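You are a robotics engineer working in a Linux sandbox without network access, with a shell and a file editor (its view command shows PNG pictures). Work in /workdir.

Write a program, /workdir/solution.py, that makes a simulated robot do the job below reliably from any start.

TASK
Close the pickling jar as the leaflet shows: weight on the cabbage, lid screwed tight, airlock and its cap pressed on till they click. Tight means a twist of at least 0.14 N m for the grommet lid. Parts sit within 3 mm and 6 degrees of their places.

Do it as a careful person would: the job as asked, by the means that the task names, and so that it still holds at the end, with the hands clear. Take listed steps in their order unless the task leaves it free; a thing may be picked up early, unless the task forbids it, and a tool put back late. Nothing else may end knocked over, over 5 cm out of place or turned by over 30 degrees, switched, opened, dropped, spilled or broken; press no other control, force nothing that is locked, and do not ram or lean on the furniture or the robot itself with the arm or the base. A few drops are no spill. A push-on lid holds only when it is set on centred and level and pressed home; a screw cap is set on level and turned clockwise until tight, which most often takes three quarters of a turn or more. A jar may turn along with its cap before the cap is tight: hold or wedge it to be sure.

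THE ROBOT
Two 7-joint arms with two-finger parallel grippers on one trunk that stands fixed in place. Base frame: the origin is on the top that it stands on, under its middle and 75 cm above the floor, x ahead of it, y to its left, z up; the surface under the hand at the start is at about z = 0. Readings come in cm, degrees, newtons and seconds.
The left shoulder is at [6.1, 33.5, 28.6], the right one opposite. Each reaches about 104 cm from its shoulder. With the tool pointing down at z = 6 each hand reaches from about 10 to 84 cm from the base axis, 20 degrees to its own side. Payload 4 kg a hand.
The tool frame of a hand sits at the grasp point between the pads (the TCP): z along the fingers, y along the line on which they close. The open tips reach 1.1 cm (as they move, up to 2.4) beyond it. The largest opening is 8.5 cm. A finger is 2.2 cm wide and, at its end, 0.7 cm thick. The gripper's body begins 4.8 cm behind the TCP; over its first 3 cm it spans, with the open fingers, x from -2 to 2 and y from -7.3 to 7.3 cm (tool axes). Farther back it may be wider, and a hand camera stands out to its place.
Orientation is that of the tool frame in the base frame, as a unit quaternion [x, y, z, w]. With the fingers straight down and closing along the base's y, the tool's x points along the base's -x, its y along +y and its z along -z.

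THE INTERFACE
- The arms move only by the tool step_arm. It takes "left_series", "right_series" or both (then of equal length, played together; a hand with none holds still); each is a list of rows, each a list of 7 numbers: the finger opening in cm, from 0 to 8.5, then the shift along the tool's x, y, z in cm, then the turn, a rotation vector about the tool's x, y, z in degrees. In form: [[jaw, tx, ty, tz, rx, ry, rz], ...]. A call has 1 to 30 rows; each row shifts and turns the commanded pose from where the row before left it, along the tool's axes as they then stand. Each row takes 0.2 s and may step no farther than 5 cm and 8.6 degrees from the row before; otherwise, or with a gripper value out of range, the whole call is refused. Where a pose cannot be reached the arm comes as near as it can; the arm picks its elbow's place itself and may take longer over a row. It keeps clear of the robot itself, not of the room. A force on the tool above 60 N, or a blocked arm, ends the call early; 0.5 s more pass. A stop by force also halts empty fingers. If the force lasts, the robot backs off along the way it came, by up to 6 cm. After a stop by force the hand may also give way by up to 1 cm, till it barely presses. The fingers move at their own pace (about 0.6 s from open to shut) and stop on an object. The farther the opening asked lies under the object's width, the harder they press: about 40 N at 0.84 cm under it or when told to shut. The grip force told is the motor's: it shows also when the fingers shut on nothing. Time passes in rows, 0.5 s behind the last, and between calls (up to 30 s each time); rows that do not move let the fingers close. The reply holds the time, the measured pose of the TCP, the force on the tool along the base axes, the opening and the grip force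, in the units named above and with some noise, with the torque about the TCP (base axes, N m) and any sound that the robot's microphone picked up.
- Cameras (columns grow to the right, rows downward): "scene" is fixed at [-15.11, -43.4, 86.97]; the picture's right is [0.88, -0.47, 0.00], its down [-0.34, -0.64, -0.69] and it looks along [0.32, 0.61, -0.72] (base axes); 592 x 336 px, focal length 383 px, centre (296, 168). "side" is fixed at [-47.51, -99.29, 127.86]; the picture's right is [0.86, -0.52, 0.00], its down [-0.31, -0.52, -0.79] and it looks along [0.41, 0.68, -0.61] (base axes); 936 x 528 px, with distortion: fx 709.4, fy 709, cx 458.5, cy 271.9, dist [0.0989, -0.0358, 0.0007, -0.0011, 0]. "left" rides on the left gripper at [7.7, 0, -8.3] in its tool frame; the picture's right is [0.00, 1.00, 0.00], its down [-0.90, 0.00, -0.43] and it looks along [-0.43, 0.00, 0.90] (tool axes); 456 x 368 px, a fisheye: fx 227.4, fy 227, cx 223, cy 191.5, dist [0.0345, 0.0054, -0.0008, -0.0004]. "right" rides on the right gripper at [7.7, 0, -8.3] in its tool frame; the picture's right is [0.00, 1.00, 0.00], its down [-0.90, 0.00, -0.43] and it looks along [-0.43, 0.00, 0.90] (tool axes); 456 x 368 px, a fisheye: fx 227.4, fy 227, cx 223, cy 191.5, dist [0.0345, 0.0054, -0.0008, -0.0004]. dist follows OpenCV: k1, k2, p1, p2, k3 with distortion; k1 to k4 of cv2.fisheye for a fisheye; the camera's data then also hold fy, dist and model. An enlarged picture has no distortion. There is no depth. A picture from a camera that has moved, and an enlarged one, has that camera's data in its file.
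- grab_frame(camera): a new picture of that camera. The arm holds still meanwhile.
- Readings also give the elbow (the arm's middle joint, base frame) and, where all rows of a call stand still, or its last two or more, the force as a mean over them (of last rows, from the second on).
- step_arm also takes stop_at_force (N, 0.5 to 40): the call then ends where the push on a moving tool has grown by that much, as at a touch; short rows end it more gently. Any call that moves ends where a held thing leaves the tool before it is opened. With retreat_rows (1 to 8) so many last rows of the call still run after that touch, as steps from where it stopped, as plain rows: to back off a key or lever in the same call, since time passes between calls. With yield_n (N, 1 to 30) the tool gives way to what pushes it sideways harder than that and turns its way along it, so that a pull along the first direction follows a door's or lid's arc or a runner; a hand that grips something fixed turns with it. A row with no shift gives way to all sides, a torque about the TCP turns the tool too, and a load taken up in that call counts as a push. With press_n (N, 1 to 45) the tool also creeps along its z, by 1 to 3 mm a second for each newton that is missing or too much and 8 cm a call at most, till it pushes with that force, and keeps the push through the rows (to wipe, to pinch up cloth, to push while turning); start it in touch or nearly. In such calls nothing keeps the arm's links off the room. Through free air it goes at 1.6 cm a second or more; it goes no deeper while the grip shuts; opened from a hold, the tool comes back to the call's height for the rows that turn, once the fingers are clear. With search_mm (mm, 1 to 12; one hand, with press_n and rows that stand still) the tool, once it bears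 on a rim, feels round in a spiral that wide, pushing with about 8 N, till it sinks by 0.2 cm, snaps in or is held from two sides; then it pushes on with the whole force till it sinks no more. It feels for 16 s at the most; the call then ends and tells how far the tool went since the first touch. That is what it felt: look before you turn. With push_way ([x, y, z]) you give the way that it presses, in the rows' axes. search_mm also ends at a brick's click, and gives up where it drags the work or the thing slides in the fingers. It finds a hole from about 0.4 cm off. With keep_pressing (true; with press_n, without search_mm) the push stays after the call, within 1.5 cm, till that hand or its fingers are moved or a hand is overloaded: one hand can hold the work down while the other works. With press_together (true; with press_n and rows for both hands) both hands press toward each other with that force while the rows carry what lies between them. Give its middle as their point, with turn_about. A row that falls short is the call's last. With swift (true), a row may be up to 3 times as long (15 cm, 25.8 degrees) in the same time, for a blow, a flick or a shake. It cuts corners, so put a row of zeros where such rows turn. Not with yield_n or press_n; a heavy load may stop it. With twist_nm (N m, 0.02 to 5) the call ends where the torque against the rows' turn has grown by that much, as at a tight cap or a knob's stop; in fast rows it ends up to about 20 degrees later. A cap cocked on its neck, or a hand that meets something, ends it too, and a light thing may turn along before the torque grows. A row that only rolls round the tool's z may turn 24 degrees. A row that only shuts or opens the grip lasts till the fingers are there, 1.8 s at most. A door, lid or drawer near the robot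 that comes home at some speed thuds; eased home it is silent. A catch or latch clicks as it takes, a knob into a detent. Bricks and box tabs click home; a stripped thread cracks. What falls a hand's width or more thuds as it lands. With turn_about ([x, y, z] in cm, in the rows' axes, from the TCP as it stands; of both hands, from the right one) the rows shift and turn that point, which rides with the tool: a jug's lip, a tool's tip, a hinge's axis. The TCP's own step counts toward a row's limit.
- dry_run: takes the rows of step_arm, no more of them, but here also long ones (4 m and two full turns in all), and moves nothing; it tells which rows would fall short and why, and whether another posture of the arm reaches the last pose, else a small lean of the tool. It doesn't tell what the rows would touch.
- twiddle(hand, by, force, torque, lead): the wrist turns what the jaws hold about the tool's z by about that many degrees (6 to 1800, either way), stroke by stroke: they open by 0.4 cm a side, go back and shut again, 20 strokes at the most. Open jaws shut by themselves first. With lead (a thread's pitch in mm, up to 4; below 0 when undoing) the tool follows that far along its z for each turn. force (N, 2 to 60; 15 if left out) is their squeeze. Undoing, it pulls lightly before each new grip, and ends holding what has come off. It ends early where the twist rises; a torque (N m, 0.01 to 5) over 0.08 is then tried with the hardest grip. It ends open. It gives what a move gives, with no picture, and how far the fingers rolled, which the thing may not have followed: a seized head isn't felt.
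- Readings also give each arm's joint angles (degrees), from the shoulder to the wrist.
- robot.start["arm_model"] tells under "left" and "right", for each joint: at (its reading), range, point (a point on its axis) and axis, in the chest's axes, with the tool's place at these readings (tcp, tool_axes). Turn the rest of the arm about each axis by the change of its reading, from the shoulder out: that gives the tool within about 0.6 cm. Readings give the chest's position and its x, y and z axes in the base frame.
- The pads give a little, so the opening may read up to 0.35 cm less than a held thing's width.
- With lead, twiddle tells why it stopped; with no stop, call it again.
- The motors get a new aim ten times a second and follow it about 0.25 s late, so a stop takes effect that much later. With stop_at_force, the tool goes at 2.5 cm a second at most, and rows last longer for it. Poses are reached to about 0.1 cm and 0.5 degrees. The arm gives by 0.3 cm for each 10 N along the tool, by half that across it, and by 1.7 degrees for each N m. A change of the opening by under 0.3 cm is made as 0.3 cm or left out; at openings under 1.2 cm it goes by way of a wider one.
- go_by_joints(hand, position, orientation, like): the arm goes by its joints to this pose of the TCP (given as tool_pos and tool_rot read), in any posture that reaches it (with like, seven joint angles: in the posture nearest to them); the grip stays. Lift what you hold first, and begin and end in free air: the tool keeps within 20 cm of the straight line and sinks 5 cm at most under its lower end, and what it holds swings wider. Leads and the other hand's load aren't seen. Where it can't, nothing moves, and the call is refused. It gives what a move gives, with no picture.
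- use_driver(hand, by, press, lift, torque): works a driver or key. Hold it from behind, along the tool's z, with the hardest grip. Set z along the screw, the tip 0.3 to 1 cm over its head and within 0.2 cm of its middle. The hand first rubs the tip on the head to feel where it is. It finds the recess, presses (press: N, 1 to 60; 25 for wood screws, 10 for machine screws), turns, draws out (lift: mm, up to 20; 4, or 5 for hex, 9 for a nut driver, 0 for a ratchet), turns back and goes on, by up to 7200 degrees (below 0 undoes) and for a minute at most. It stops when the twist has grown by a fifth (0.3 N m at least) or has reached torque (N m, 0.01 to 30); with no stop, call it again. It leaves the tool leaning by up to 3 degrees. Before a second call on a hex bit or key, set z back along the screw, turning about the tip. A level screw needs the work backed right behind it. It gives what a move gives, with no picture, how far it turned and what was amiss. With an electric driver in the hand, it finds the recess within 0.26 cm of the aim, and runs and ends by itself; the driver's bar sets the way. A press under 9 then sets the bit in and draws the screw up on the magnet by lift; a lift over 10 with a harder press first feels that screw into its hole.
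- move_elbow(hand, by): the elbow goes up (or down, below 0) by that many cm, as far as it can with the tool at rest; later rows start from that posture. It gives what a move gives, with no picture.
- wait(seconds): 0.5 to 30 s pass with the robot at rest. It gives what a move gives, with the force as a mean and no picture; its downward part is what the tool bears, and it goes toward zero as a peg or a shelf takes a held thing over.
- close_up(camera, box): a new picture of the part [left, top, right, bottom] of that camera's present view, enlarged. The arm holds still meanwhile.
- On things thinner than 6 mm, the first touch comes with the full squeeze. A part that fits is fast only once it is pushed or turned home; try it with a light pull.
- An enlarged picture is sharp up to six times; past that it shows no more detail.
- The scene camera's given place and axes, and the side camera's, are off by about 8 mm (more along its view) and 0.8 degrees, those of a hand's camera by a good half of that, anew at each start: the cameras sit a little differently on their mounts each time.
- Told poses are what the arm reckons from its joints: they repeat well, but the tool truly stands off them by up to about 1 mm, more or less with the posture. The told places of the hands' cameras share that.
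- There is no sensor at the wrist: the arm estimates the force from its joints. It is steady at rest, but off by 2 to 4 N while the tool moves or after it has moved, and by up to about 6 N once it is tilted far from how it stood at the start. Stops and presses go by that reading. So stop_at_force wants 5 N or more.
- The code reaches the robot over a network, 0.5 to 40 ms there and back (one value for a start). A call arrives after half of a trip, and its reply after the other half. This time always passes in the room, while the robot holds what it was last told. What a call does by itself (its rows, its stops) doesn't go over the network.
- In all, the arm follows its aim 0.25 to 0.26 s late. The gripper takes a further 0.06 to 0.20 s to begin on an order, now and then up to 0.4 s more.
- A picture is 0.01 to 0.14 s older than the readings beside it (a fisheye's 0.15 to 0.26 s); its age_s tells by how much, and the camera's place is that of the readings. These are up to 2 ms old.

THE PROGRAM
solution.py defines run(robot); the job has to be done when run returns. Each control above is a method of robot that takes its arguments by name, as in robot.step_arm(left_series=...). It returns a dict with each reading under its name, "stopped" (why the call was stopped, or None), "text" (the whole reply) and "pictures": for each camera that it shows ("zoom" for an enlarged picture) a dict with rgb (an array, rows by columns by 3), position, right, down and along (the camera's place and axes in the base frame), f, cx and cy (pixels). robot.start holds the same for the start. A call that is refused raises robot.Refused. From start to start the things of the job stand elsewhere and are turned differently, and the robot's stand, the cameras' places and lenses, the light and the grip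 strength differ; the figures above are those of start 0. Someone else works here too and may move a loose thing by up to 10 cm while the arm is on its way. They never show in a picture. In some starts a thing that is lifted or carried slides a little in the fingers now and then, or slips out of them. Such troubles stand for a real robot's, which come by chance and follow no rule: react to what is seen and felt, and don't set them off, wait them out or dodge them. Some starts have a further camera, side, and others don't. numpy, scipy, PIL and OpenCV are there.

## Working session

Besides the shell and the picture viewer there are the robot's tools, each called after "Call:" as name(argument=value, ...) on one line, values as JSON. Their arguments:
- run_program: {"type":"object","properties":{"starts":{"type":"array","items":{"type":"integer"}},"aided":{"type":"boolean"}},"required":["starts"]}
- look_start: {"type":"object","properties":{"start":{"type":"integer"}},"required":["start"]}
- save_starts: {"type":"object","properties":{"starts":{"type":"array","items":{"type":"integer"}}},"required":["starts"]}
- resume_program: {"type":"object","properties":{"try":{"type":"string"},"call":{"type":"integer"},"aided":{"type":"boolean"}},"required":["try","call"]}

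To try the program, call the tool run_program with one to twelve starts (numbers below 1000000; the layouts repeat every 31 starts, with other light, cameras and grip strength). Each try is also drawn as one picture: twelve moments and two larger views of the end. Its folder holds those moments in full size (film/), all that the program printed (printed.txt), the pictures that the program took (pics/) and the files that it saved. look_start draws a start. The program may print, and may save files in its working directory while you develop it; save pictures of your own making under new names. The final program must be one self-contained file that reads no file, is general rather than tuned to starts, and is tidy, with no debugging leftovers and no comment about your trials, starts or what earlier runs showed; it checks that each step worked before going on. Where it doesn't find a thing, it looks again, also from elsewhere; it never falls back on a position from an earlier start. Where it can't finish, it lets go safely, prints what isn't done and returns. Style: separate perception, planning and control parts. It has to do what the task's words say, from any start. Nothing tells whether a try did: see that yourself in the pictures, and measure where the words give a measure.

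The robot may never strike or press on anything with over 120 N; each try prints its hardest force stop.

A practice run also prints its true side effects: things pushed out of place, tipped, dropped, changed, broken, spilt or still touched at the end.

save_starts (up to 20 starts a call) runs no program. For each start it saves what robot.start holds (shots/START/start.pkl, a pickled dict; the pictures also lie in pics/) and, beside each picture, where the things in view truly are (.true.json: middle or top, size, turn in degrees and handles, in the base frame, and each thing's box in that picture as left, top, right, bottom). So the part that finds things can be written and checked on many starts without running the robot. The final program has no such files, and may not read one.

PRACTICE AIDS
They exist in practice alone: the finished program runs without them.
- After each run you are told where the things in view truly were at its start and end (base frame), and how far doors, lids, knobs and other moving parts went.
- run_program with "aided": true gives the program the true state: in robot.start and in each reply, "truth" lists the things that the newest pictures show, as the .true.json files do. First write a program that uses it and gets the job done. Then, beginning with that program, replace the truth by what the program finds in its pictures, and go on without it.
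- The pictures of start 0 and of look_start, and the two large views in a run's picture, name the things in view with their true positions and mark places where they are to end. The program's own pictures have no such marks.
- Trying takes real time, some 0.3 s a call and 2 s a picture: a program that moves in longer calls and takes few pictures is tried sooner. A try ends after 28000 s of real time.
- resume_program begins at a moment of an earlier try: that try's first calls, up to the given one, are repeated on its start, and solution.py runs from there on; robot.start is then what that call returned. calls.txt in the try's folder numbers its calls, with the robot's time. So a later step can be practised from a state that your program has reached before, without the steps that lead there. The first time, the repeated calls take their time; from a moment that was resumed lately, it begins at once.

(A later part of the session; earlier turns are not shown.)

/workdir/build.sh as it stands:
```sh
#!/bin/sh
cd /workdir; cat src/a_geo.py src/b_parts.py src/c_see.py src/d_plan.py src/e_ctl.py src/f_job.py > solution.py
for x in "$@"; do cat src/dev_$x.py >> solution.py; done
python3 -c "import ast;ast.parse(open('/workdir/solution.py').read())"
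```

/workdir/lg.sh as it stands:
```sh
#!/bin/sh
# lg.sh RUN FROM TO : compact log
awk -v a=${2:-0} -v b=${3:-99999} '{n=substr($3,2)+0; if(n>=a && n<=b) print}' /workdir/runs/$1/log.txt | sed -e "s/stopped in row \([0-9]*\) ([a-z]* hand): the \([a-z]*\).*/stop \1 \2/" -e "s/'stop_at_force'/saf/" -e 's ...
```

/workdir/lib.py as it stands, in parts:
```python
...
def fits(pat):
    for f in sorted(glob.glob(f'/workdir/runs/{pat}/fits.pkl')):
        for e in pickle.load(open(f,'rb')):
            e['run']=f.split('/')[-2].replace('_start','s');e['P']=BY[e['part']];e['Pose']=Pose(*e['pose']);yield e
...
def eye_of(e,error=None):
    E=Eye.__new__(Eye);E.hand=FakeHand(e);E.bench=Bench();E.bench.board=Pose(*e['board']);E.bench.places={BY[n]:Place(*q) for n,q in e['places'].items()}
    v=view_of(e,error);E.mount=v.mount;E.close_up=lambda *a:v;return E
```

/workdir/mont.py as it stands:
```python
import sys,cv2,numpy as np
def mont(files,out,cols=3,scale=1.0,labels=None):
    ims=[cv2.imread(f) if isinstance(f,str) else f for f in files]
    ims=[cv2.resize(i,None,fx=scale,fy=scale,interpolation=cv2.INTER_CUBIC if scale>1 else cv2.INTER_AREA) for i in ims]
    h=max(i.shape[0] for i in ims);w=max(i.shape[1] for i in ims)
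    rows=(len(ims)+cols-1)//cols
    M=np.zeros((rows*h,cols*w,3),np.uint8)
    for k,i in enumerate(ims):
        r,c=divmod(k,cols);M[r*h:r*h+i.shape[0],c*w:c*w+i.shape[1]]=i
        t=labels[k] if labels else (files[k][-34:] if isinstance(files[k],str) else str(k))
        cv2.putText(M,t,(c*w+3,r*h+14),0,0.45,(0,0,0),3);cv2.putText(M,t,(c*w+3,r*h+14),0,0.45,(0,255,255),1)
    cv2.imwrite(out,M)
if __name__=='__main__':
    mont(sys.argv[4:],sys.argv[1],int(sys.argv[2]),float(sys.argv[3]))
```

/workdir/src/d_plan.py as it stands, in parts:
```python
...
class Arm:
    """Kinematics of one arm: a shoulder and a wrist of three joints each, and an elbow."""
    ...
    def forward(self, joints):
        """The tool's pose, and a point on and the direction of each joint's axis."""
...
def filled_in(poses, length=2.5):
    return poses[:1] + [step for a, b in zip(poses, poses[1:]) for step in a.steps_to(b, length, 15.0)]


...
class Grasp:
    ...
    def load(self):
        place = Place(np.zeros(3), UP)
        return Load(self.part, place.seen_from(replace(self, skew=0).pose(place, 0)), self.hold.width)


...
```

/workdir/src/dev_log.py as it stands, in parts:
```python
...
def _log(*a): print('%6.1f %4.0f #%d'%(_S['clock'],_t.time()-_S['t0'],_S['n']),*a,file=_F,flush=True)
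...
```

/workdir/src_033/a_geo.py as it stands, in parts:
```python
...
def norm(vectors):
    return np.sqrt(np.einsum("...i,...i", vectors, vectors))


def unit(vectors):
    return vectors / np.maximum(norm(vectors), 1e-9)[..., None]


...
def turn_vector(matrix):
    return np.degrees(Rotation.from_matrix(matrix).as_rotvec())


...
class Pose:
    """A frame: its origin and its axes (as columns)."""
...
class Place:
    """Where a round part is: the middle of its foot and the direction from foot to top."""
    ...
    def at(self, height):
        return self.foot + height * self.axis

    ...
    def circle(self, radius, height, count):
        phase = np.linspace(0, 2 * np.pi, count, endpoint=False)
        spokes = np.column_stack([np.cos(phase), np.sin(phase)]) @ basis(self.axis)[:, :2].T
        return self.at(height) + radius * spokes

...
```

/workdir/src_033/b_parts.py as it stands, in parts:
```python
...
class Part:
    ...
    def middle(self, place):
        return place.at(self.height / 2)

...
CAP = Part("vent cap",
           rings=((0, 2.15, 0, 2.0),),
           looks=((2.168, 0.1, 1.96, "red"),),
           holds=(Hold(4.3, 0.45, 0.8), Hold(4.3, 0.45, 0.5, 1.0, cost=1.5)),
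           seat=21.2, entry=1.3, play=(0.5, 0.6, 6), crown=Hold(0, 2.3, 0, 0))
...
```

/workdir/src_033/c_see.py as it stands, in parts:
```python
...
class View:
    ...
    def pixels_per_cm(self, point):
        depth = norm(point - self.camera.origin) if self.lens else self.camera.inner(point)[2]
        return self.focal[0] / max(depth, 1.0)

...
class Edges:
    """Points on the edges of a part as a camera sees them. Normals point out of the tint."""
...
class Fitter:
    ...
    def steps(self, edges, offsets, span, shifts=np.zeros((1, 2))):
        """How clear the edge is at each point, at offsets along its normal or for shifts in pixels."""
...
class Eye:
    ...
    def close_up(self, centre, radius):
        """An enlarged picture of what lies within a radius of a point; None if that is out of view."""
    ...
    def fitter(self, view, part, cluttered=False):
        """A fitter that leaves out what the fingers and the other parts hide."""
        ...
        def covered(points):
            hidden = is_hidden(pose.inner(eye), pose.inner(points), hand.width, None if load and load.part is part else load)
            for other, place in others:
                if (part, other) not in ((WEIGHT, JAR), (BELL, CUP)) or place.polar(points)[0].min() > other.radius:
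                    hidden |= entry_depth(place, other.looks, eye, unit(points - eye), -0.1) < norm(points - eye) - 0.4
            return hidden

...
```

```bash
cd /workdir && ./lg.sh 035_start67 205 275 260 | grep -v "fit see"; grep -l "leant" runs/*/log.txt; cat shots/67/pics/000_scene.json | tr -d ' \n' | cut -c1-300; ls runs/035_start67/film
```

```text
 371.1 505 #213 step 13 {saf: 6.0} [21.45, -18.91, 4.06] F [-0.2, -0.7, -0.1] T 0.01 w 5.51 
 373.0 508 #214 grip left airlock cup 3.37 [ 21.47 -18.93 4.15]
 375.5 513 #217 fit held airlock cup q0.99 s0.90 [ 21.84 -13.7 8.83] t90.4 err [ 0.01 -0.19 0. ] true tilt 91 l [70, 39, -3, 92, -1, 41, 22]
 375.5 514 #217 viewpoint lid 0.0s None
 379.5 521 #219 move err [0.03 0.01 0.01]
 384.7 530 #223 step 18 {} [27.18, -30.35, 33.85] F [1.6, 1.8, -1.4] T 0.15 w 3.37 ['the left upper arm leant on something, up to 63 N', 'stop 15 arm
 385.7 532 #224 wait ['the left upper arm leant on something, up to 24 N']
 385.7 532 #224 TROUBLE the left hand did not get where it was sent
 386.6 534 #225 step 2 {} [27.22, -30.34, 39.96] F [1.1, 2.1, 0.4] T 0.45 w 3.37 ['the left upper arm leant on something, up to 7 N']
 386.6 534 #225 viewpoint lid 0.0s None
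 391.8 543 #227 move err [-0.06 -0.04 -0.06]
 398.0 554 #231 step 18 {} [27.26, -30.94, 29.23] F [1.0, 1.0, 0.1] T 0.16 w 3.37 ['the left upper arm leant on something, up to 87 N', 'stop 18 arm
 399.0 556 #232 TROUBLE the left hand did not get where it was sent
 406.9 569 #235 move err [0.11 0.11 0.03]
 412.0 577 #236 step 23 {saf: 6.0} [33.04, -17.16, 4.18] F [-2.4, 1.3, 4.0] T 0.02 w 3.37 
 425.8 595 #244 pickups airlock cup deliveries 3s [('right', 3.5, 90, 0, 7.4), ('right', 3.5, -65, 0, 8.4), ('right', 3.5, 99, 0, 8.5)]
 456.0 621 #255 step 13 {saf: 6.0} [32.98, -17.38, 4.19] F [0.3, -0.4, 0.1] T 0.22 w 5.48 
 457.3 623 #256 grip right airlock cup 3.4 [ 33.03 -17.35 4.21]
 459.7 628 #259 fit held airlock cup q0.98 s0.85 [ 33.02 -11.76 8.82] t89.7 err [0.03 0.04 0.05] true tilt 90 r [22, 21, -10, 127, 7, 32, -127]
 459.7 628 #259 viewpoint lid 0.0s None
 468.0 642 #261 move err [0.06 0.04 0.05]
 475.8 656 #265 swing with load True
 477.7 661 #267 move err [ 0. -0.12 -0.04]
 478.4 662 #268 move err [-0.04 0.05 0.04]
 479.5 665 #270 fit held airlock cup q0.96 s0.80 [ 26.72 -32.27 18.83] t0.3 err [-0.08 0.05 -0.07] true tilt 0 offjar [0. 0.] r [88, 54, 32, 124, 29, 82, -155]
 480.4 668 #272 move err [0.05 0.07 0.01]
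 485.5 680 #273 step 25 {saf: 6.0} [26.56, -30.95, 19.97] F [-0.4, -1.5, 1.4] T 0.32 w 3.37 ['stop 23 force
 486.7 683 #274 step 6 {saf: 6.0} [26.59, -30.94, 19.97] F [-0.7, -1.8, 0.2] T 0.34 w 3.37 ['stop 3 force
 488.5 687 #275 step 6 {'press_n': 12} [26.58, -30.94, 19.93] F [-1.6, -0.1, 11.3] T 0.33 w 3.37 
runs/035_start67/log.txt
{"position":[2.47,25.24,74.39],"right":[-0.9468,-0.3219,0.0],"down":[-0.2125,0.6251,-0.751],"along":[0.2418,-0.711,-0.6603],"f":451.6,"cx":296.0,"cy":168.0,"age_s":0.091}
00_0s.png
01_53s.png
02_79s.png
03_101s.png
04_129s.png
05_163s.png
06_207s.png
07_263s.png
08_338s.png
09_407s.png
10_511s.png
11_613s.png
```

View /workdir/runs/035_start67/film.png

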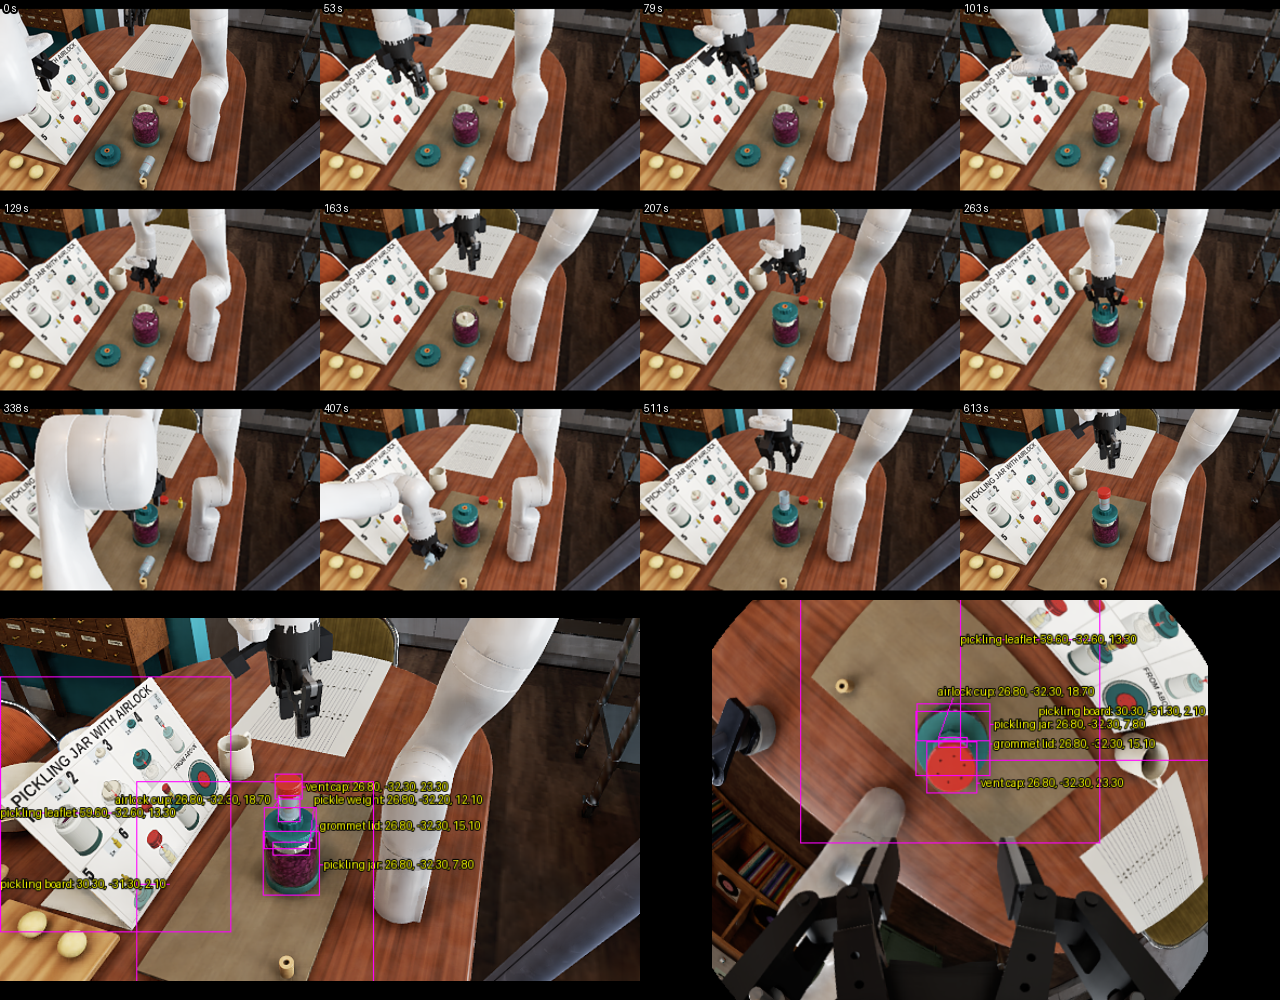

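```bash
cd /workdir && cat > src/dev_x4.py <<'EOF'

def run(robot):
    try:
        s=robot.start
        _log(s['text'][:1500])
        _log({k:v for k,v in s.items() if 'joint' in k or 'elbow' in k})
        for c in ('scene','side','left','right'):
            try: robot.grab_frame(camera=c)
            except Exception as e: _log(c,e)
    except Exception:
        import traceback;_log('CRASH',traceback.format_exc())
EOF
./build.sh log res x4
```

```text
(no output)
```

Call:
resume_program(try="035_start67", call=231)

```text
start 67: the program ran to its end; ended at 398 s after 4 calls; force stops 0; side effects: pk lock is still touched; picture: runs/039_start67/film.png
truly, at the start (base frame, cm): pickling jar middle [26.7, -32.3, 7.8], turned -90.0 degrees; pickle weight middle [32.3, -45.8, 2.9], turned 69.0 degrees; float bell middle [18.8, -53.6, 3.7], turned 14.0 degrees; grommet lid middle [36.4, -19.5, 2.9], turned -116.0 degrees; airlock cup middle [21.5, -18.0, 2.8], turned -93.0 degrees; vent cap middle [26.7, -54.3, 2.1], turned 54.0 degrees; masa ball middle [55.1, -5.1, 3.3]; bean jug middle [52.0, -62.1, 4.3], turned -90.0 degrees; nutcracker lever middle [45.8, 25.0, 19.6], turned to -95.0 degrees (shut -95.0, open 0.0); masa ball middle [64.1, -6.1, 3.3]; pickling leaflet middle [59.6, -32.6, 13.3], turned -88.0 degrees; pastry dough middle [62.0, 9.0, 3.3]; pastry board middle [62.0, 5.0, 0.8], turned 180.0 degrees; pickling board middle [30.2, -31.3, 2.1], turned -90.0 degrees
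truly, at the end (base frame, cm): pickling jar middle [26.8, -32.3, 7.8], turned -89.0 degrees; pickle weight middle [26.7, -32.2, 12.1], turned 69.0 degrees; float bell middle [18.8, -53.6, 3.7], turned 14.0 degrees; grommet lid middle [26.8, -32.3, 15.1], turned 35.0 degrees; airlock cup middle [27.0, -32.2, 28.3], turned 81.0 degrees; vent cap middle [26.7, -54.3, 2.1], turned 54.0 degrees; pickling board middle [30.3, -31.3, 2.1], turned -90.0 degrees; pickling leaflet middle [59.6, -32.6, 13.3], turned -88.0 degrees
truly, parts that move: nutcracker lever turns from -95 (shut) to 0 (open) degrees: -95 at the start, -95 to -95 on the way, -95 at the end; cherry stoner plunger slides from 0 (shut) to 34 (open) mm: -0 at the start, -0 to -0 on the way, -0 at the end
```

```bash
cd /workdir && cat runs/039_start67/log.txt | cut -c1-400; ls runs/039_start67/pics | tail -8; python3 mont.py v/m.png 2 0.9 $(ls runs/039_start67/pics/*.png | tail -4)
```

```text
   0.0  494 #0 clock: 398.0
left_tool_pos: [27.28, -30.91, 29.23]
left_tool_rot: [0.407, -0.508, 0.502, 0.569]
left_wrist_force: [1.0, 1.0, 0.1]
left_torque: [-0.33, -0.1, 0.16]
left_gripper_width: 3.37
left_finger_force: 35.6
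left_joint angles: [15.3, 74.2, -61.1, 108.4, 57.0, -43.8, 24.4]
left_elbow: [45.08, 23.19, 40.59]
right_tool_pos: [22.15, -65.91, 49.99]
right_tool_rot: [0.001, 1.0, 0.0, -0.001]
right_wrist_force: [-0.6, 0.0, -1.0]
right_torque: [-0.11, -0.12, 0.15]
right_gripper_width: 6.6
right_finger_force: 0.0
right_joint angles: [-62.2, 9.8, 2.4, 59.9, -0.3, 110.4, -115.7]
right_elbow: [8.9, -39.57, 70.0]
left joints allow a turn about the tool's z of: [270.0, -350.0]
the left upper arm leant on something, up to 87 N
chest position: [-0.02, 0.01, 28.57]
chest axes: [[1.0, 0.0, 0.0], [0.0, 1.0, 0.0], [0.0, 0.0, 1.0]]
hardest press of base, trunk or arm so far: 85 N
stops so far: 2
stopped in row 18 (left hand): the arm was blocked (upper arm on something outside); the commanded pose is now the measured one
   0.0  494 #0 {'left_joint angles': [15.3, 74.2, -61.1, 108.4, 57.0, -43.8, 24.4], 'left_elbow': [45.08, 23.19, 40.59], 'right_joint angles': [-62.2, 9.8, 2.4, 59.9, -0.3, 110.4, -115.7], 'right_elbow': [8.9, -39.57, 70.0], "left joints allow a turn about the tool's z of": [270.0, -350.0]}
266_scene.json
266_scene.png
267_side.json
267_side.png
268_left.json
268_left.png
269_right.json
269_right.png
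```

View /workdir/v/m.png

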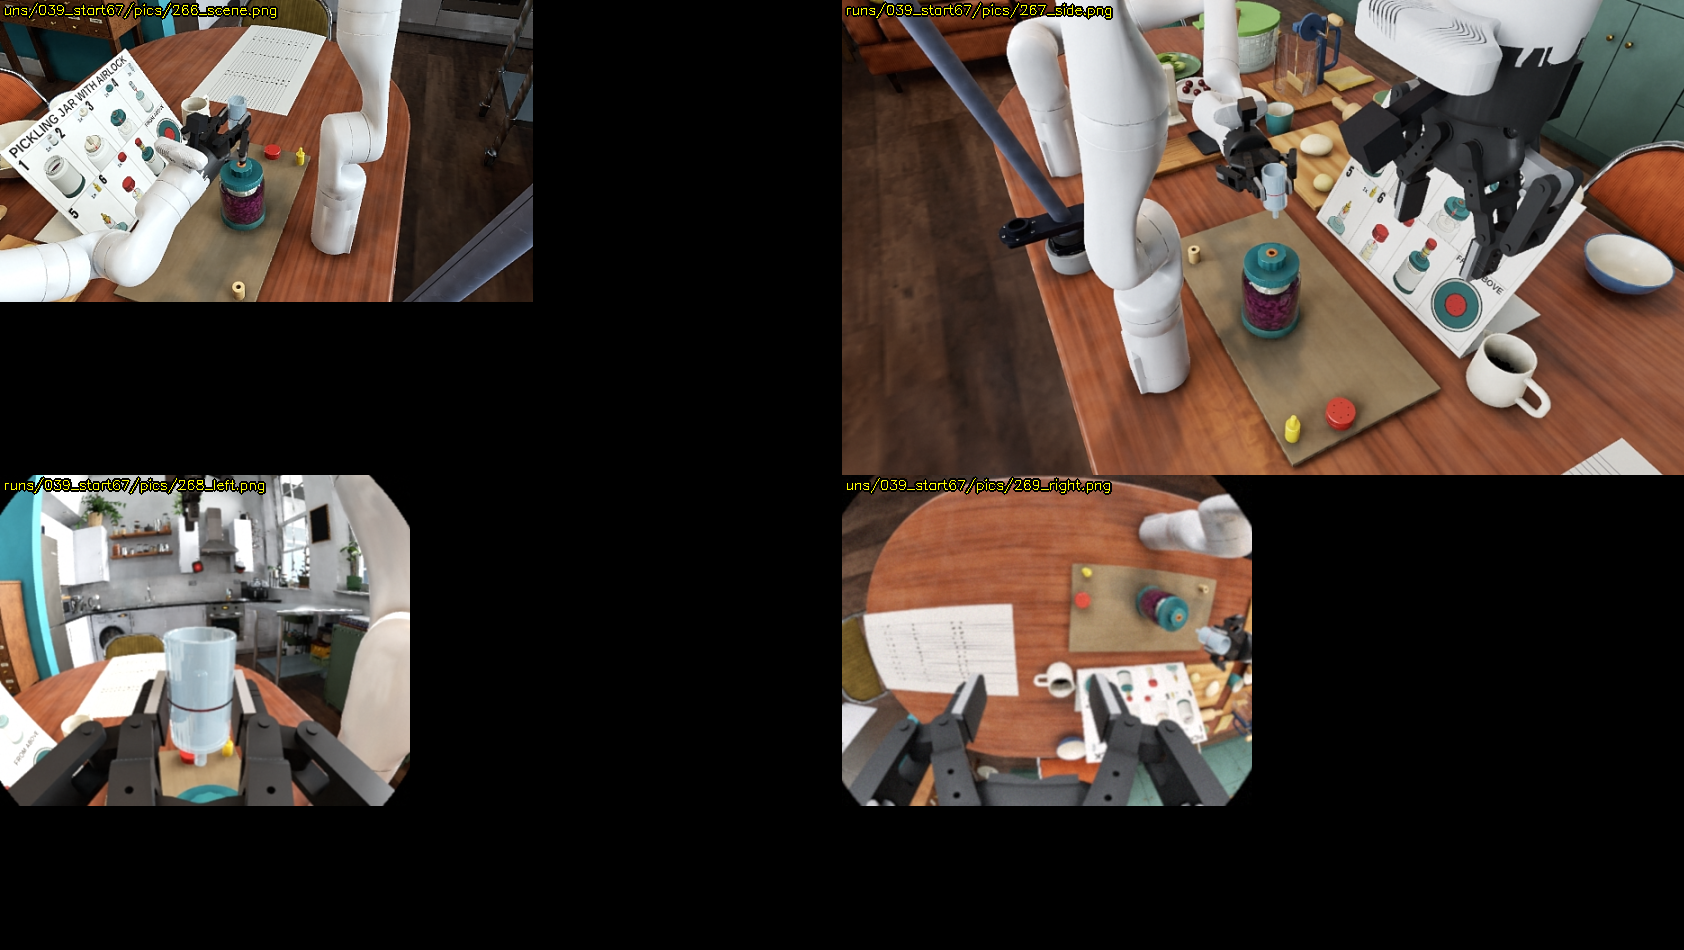

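```bash
cd /workdir
cat > t18.py <<'EOF'
from lib import *
import json
S=pickle.load(open('shots/67/start.pkl','rb'));arm=Arm(S,'left')
def drift(arm,joints,poses,w=None):
    for goal in filled_in(poses):
        for _ in range(2):
            pose,points,axes=arm.forward(joints)
            jac=np.vstack([np.cross(axes,pose.origin-points).T,axes.T])
            joints=joints+np.degrees(np.linalg.pinv(jac)@[*(goal.origin-pose.origin),*np.radians(turn_vector(goal.axes@pose.axes.T))])
    return joints
e=[e for e in fits('035_start67') if e['n']==229][0]
goal=Pose(np.array([27.28,-30.91,29.23]),Rotation.from_quat([0.407,-0.508,0.502,0.569]).as_matrix())
print(e['Pose'].origin,e['joints'])
for z in (34,38,42):
    j=drift(arm,e['joints'],[e['Pose'],Pose(np.array([27.28,-30.91,z]),goal.axes),goal]);print(z,j,arm.forward(j)[1][3])
print('true [15.3, 74.2, -61.1, 108.4, 57.0, -43.8, 24.4]')
top={}
for f in glob.glob('shots/*/pics/*.true.json'):
    d=json.load(open(f));d=d if isinstance(d,list) else next(v for v in d.values() if isinstance(v,list))
    for t in d:
        if 'size' in t and 'centre' in t: top[t['name']]=(t['centre'][2],t['size'])
for k,v in sorted(top.items(),key=lambda kv:-kv[1][0])[:10]: print(k,v)
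EOF
python3 t18.py; grep -m2 -h "dry_run" runs/035_start76/log.txt | cut -c1-420
```

```text
[ 26.21 -21.22  27.75] [ 64.1  39.6 -11.9  55.6   7.4  85.3 -28.6]
34 [ 12.88  79.81 -68.16 108.32  55.21 -37.3   31.64] [46.47 24.69 36.6 ]
38 [ 11.12  85.92 -75.22 108.27  51.28 -30.61  41.03] [47.32 25.89 32.18]
42 [ 10.24  91.22 -81.05 108.25  45.27 -25.36  51.56] [47.59 26.57 28.3 ]
true [15.3, 74.2, -61.1, 108.4, 57.0, -43.8, 24.4]
pickling leaflet (13.3, [42.0, 19.3, 26.5])
pickling jar (7.8, [10.2, 10.2, 13.4])
bean jug (4.3, [12.6, 8.4, 8.5])
float bell (3.7, [2.1, 2.1, 5.2])
nutcracker (3.4, [12.0, 27.0, 6.8])
scrap cup (3.0, [8.0, 7.6, 6.0])
pickle weight (2.9, [6.6, 6.6, 3.6])
grommet lid (2.9, [8.9, 8.9, 3.6])
airlock cup (2.8, [3.5, 3.5, 8.8])
rolling pin (2.8, [42.0, 5.5, 5.5])
 526.3  748 #320      dry_run right hand would fall short: row 4, 5 (row 4: joint 3, 7 at its end (1 is at the shoulder); short by 4.1 cm and 0.0 degrees; another posture of the arm reaches the last pose)
 526.3  748 #321      dry_run right hand would fall short: row 6, 7 (row 6: joint 3, 7 at its end (1 is at the shoulder); short by 4.1 cm and 0.0 degrees; another posture of the arm reaches the last pose)
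```

```bash
cd /workdir && cat > t19.py <<'EOF'
from lib import *
rows=[]
for e in fits('03[0-9]_*'):
    if e['part']!='vent cap' or e['fit'][2]<.75 or not e['truth']: continue
    place=Place(*e['fit'][:2])
    if norm(CAP.middle(place)-e['truth']['centre'])>1: continue
    E=eye_of(e);v=E.close_up();F=E.fitter(v,CAP);eye=F.eye
    c=unit(eye-CAP.middle(place))@place.axis;face=CAP.height*(c>0)
    spots=place.circle(1.78,face,48);rays=unit(spots-eye);n=unit(np.cross(rays,np.cross(place.axis,spots-place.at(face))))
    ok=~F.covered(spots)
    if ok.sum()<8: continue
    ed=Edges(spots[ok],n[ok],np.full(ok.sum(),'shade'));off=np.linspace(-.1,.1,9)
    d=F.steps(ed,off,.07).max(axis=1)
    rows.append((e['truth'].get('tilt',0)>90,round(float(np.median(d)),2),round(float(np.percentile(d,30)),2),e['run'],e['n'],e['tag'],round(float(c),2),int(ok.sum()),round(float(v.pixels_per_cm(place.foot)))))
up=sorted(r for r in rows if not r[0]);dn=sorted(r for r in rows if r[0])
print(len(up),len(dn));print(*up[-8:],sep='\n');print(np.median([r[1] for r in up]));print(*dn[:6],dn[-1],sep='\n')
EOF
python3 t19.py; grep -c "viewpoint lid.*None" runs/035_*/log.txt | cut -d: -f2 | tr '\n' ' '; echo; grep -c "swing with load" runs/035_*/log.txt | cut -d: -f2 | tr '\n' ' '; cat t10.py | head -50
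```

```text
68 28
(False, 0.4, 0.19, '035s71', 321, 'held', 1.0, 48, 46)
(False, 0.51, 0.23, '035s71', 329, 'held', 1.0, 48, 46)
(False, 0.6, 0.37, '035s69', 316, 'held', 0.69, 48, 47)
(False, 0.82, 0.49, '035s70', 316, 'held', 0.59, 48, 48)
(False, 0.92, 0.55, '035s70', 324, 'held', 0.6, 48, 47)
(False, 1.2, 0.63, '035s72', 314, 'held', 0.47, 48, 47)
(False, 1.22, 0.61, '035s74', 298, 'held', 0.62, 48, 47)
(False, 2.43, 0.89, '035s72', 322, 'held', 0.47, 48, 47)
0.12
(True, 4.08, 3.05, '035s74', 479, 'see', 1.0, 48, 38)
(True, 4.51, 2.31, '035s74', 543, 'see', 0.92, 48, 42)
(True, 4.68, 3.7, '035s74', 306, 'see', 0.98, 31, 29)
(True, 4.86, 3.27, '035s74', 422, 'see', 0.96, 48, 44)
(True, 5.03, 2.96, '035s74', 486, 'see', 0.97, 48, 38)
(True, 5.04, 4.06, '035s74', 607, 'held', 0.89, 48, 46)
(True, 10.97, 9.47, '035s74', 329, 'held', 0.43, 48, 47)
0 3 1 1 0 1 1 2 1 1 4 0 
0 1 0 3 0 0 4 0 0 0 13 3 from t2 import *
def layout(seed):
    r=np.random.default_rng(seed);b=Bench()
    o=np.array([[25.5,3],[25.5,3],[25.5,-2],[25.5,-2],[25.5,-37],[25.5,-37],[30.2,-31],[30.2,-31],[30,8],[25.6,-10.6]][r.integers(10)])
    b.board=Pose(np.array([*o,0]),np.eye(3));b.places={JAR:Place(np.array([*(o+[-3.5,-1]),1.1]),UP)}
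    rng={WEIGHT:((0,10),(-22,18)),LID:((-2,9),(9,21)),CUP:((-13.3,-4),(0,25)),BELL:((-15.5,0),(-22,17)),CAP:((-13.5,-1),(-24.5,8))}
    for p,(xs,ys) in rng.items():
        for _ in range(999):
            c=np.array([r.uniform(*xs),r.uniform(*ys)]);pl=Place(np.array([*(o+c),1.1]),UP)
            if p is CUP: a=heading(r.uniform(0,360));pl=Place(np.array([*(o+c),2.85])-4.4*a,a)
            if p is BELL and c[0]<-13: a=heading(180+r.uniform(-6,6));pl=Place(np.array([o[0]-16.7,o[1]+c[1],1.05])-2.6*a,a)
            S=p.skin(pl)
            if b.clearance(np.column_stack([S,np.zeros(len(S))]),None,False)>.7: break
        b.places[p]=pl
    return b
if __name__=='__main__':
  for seed in range(int(sys.argv[1]),int(sys.argv[2])):
    b=layout(seed);o=b.board.origin;ok,s=solve(b,(CUP,BELL,CAP));print(seed,o[:2],s,flush=True)
```

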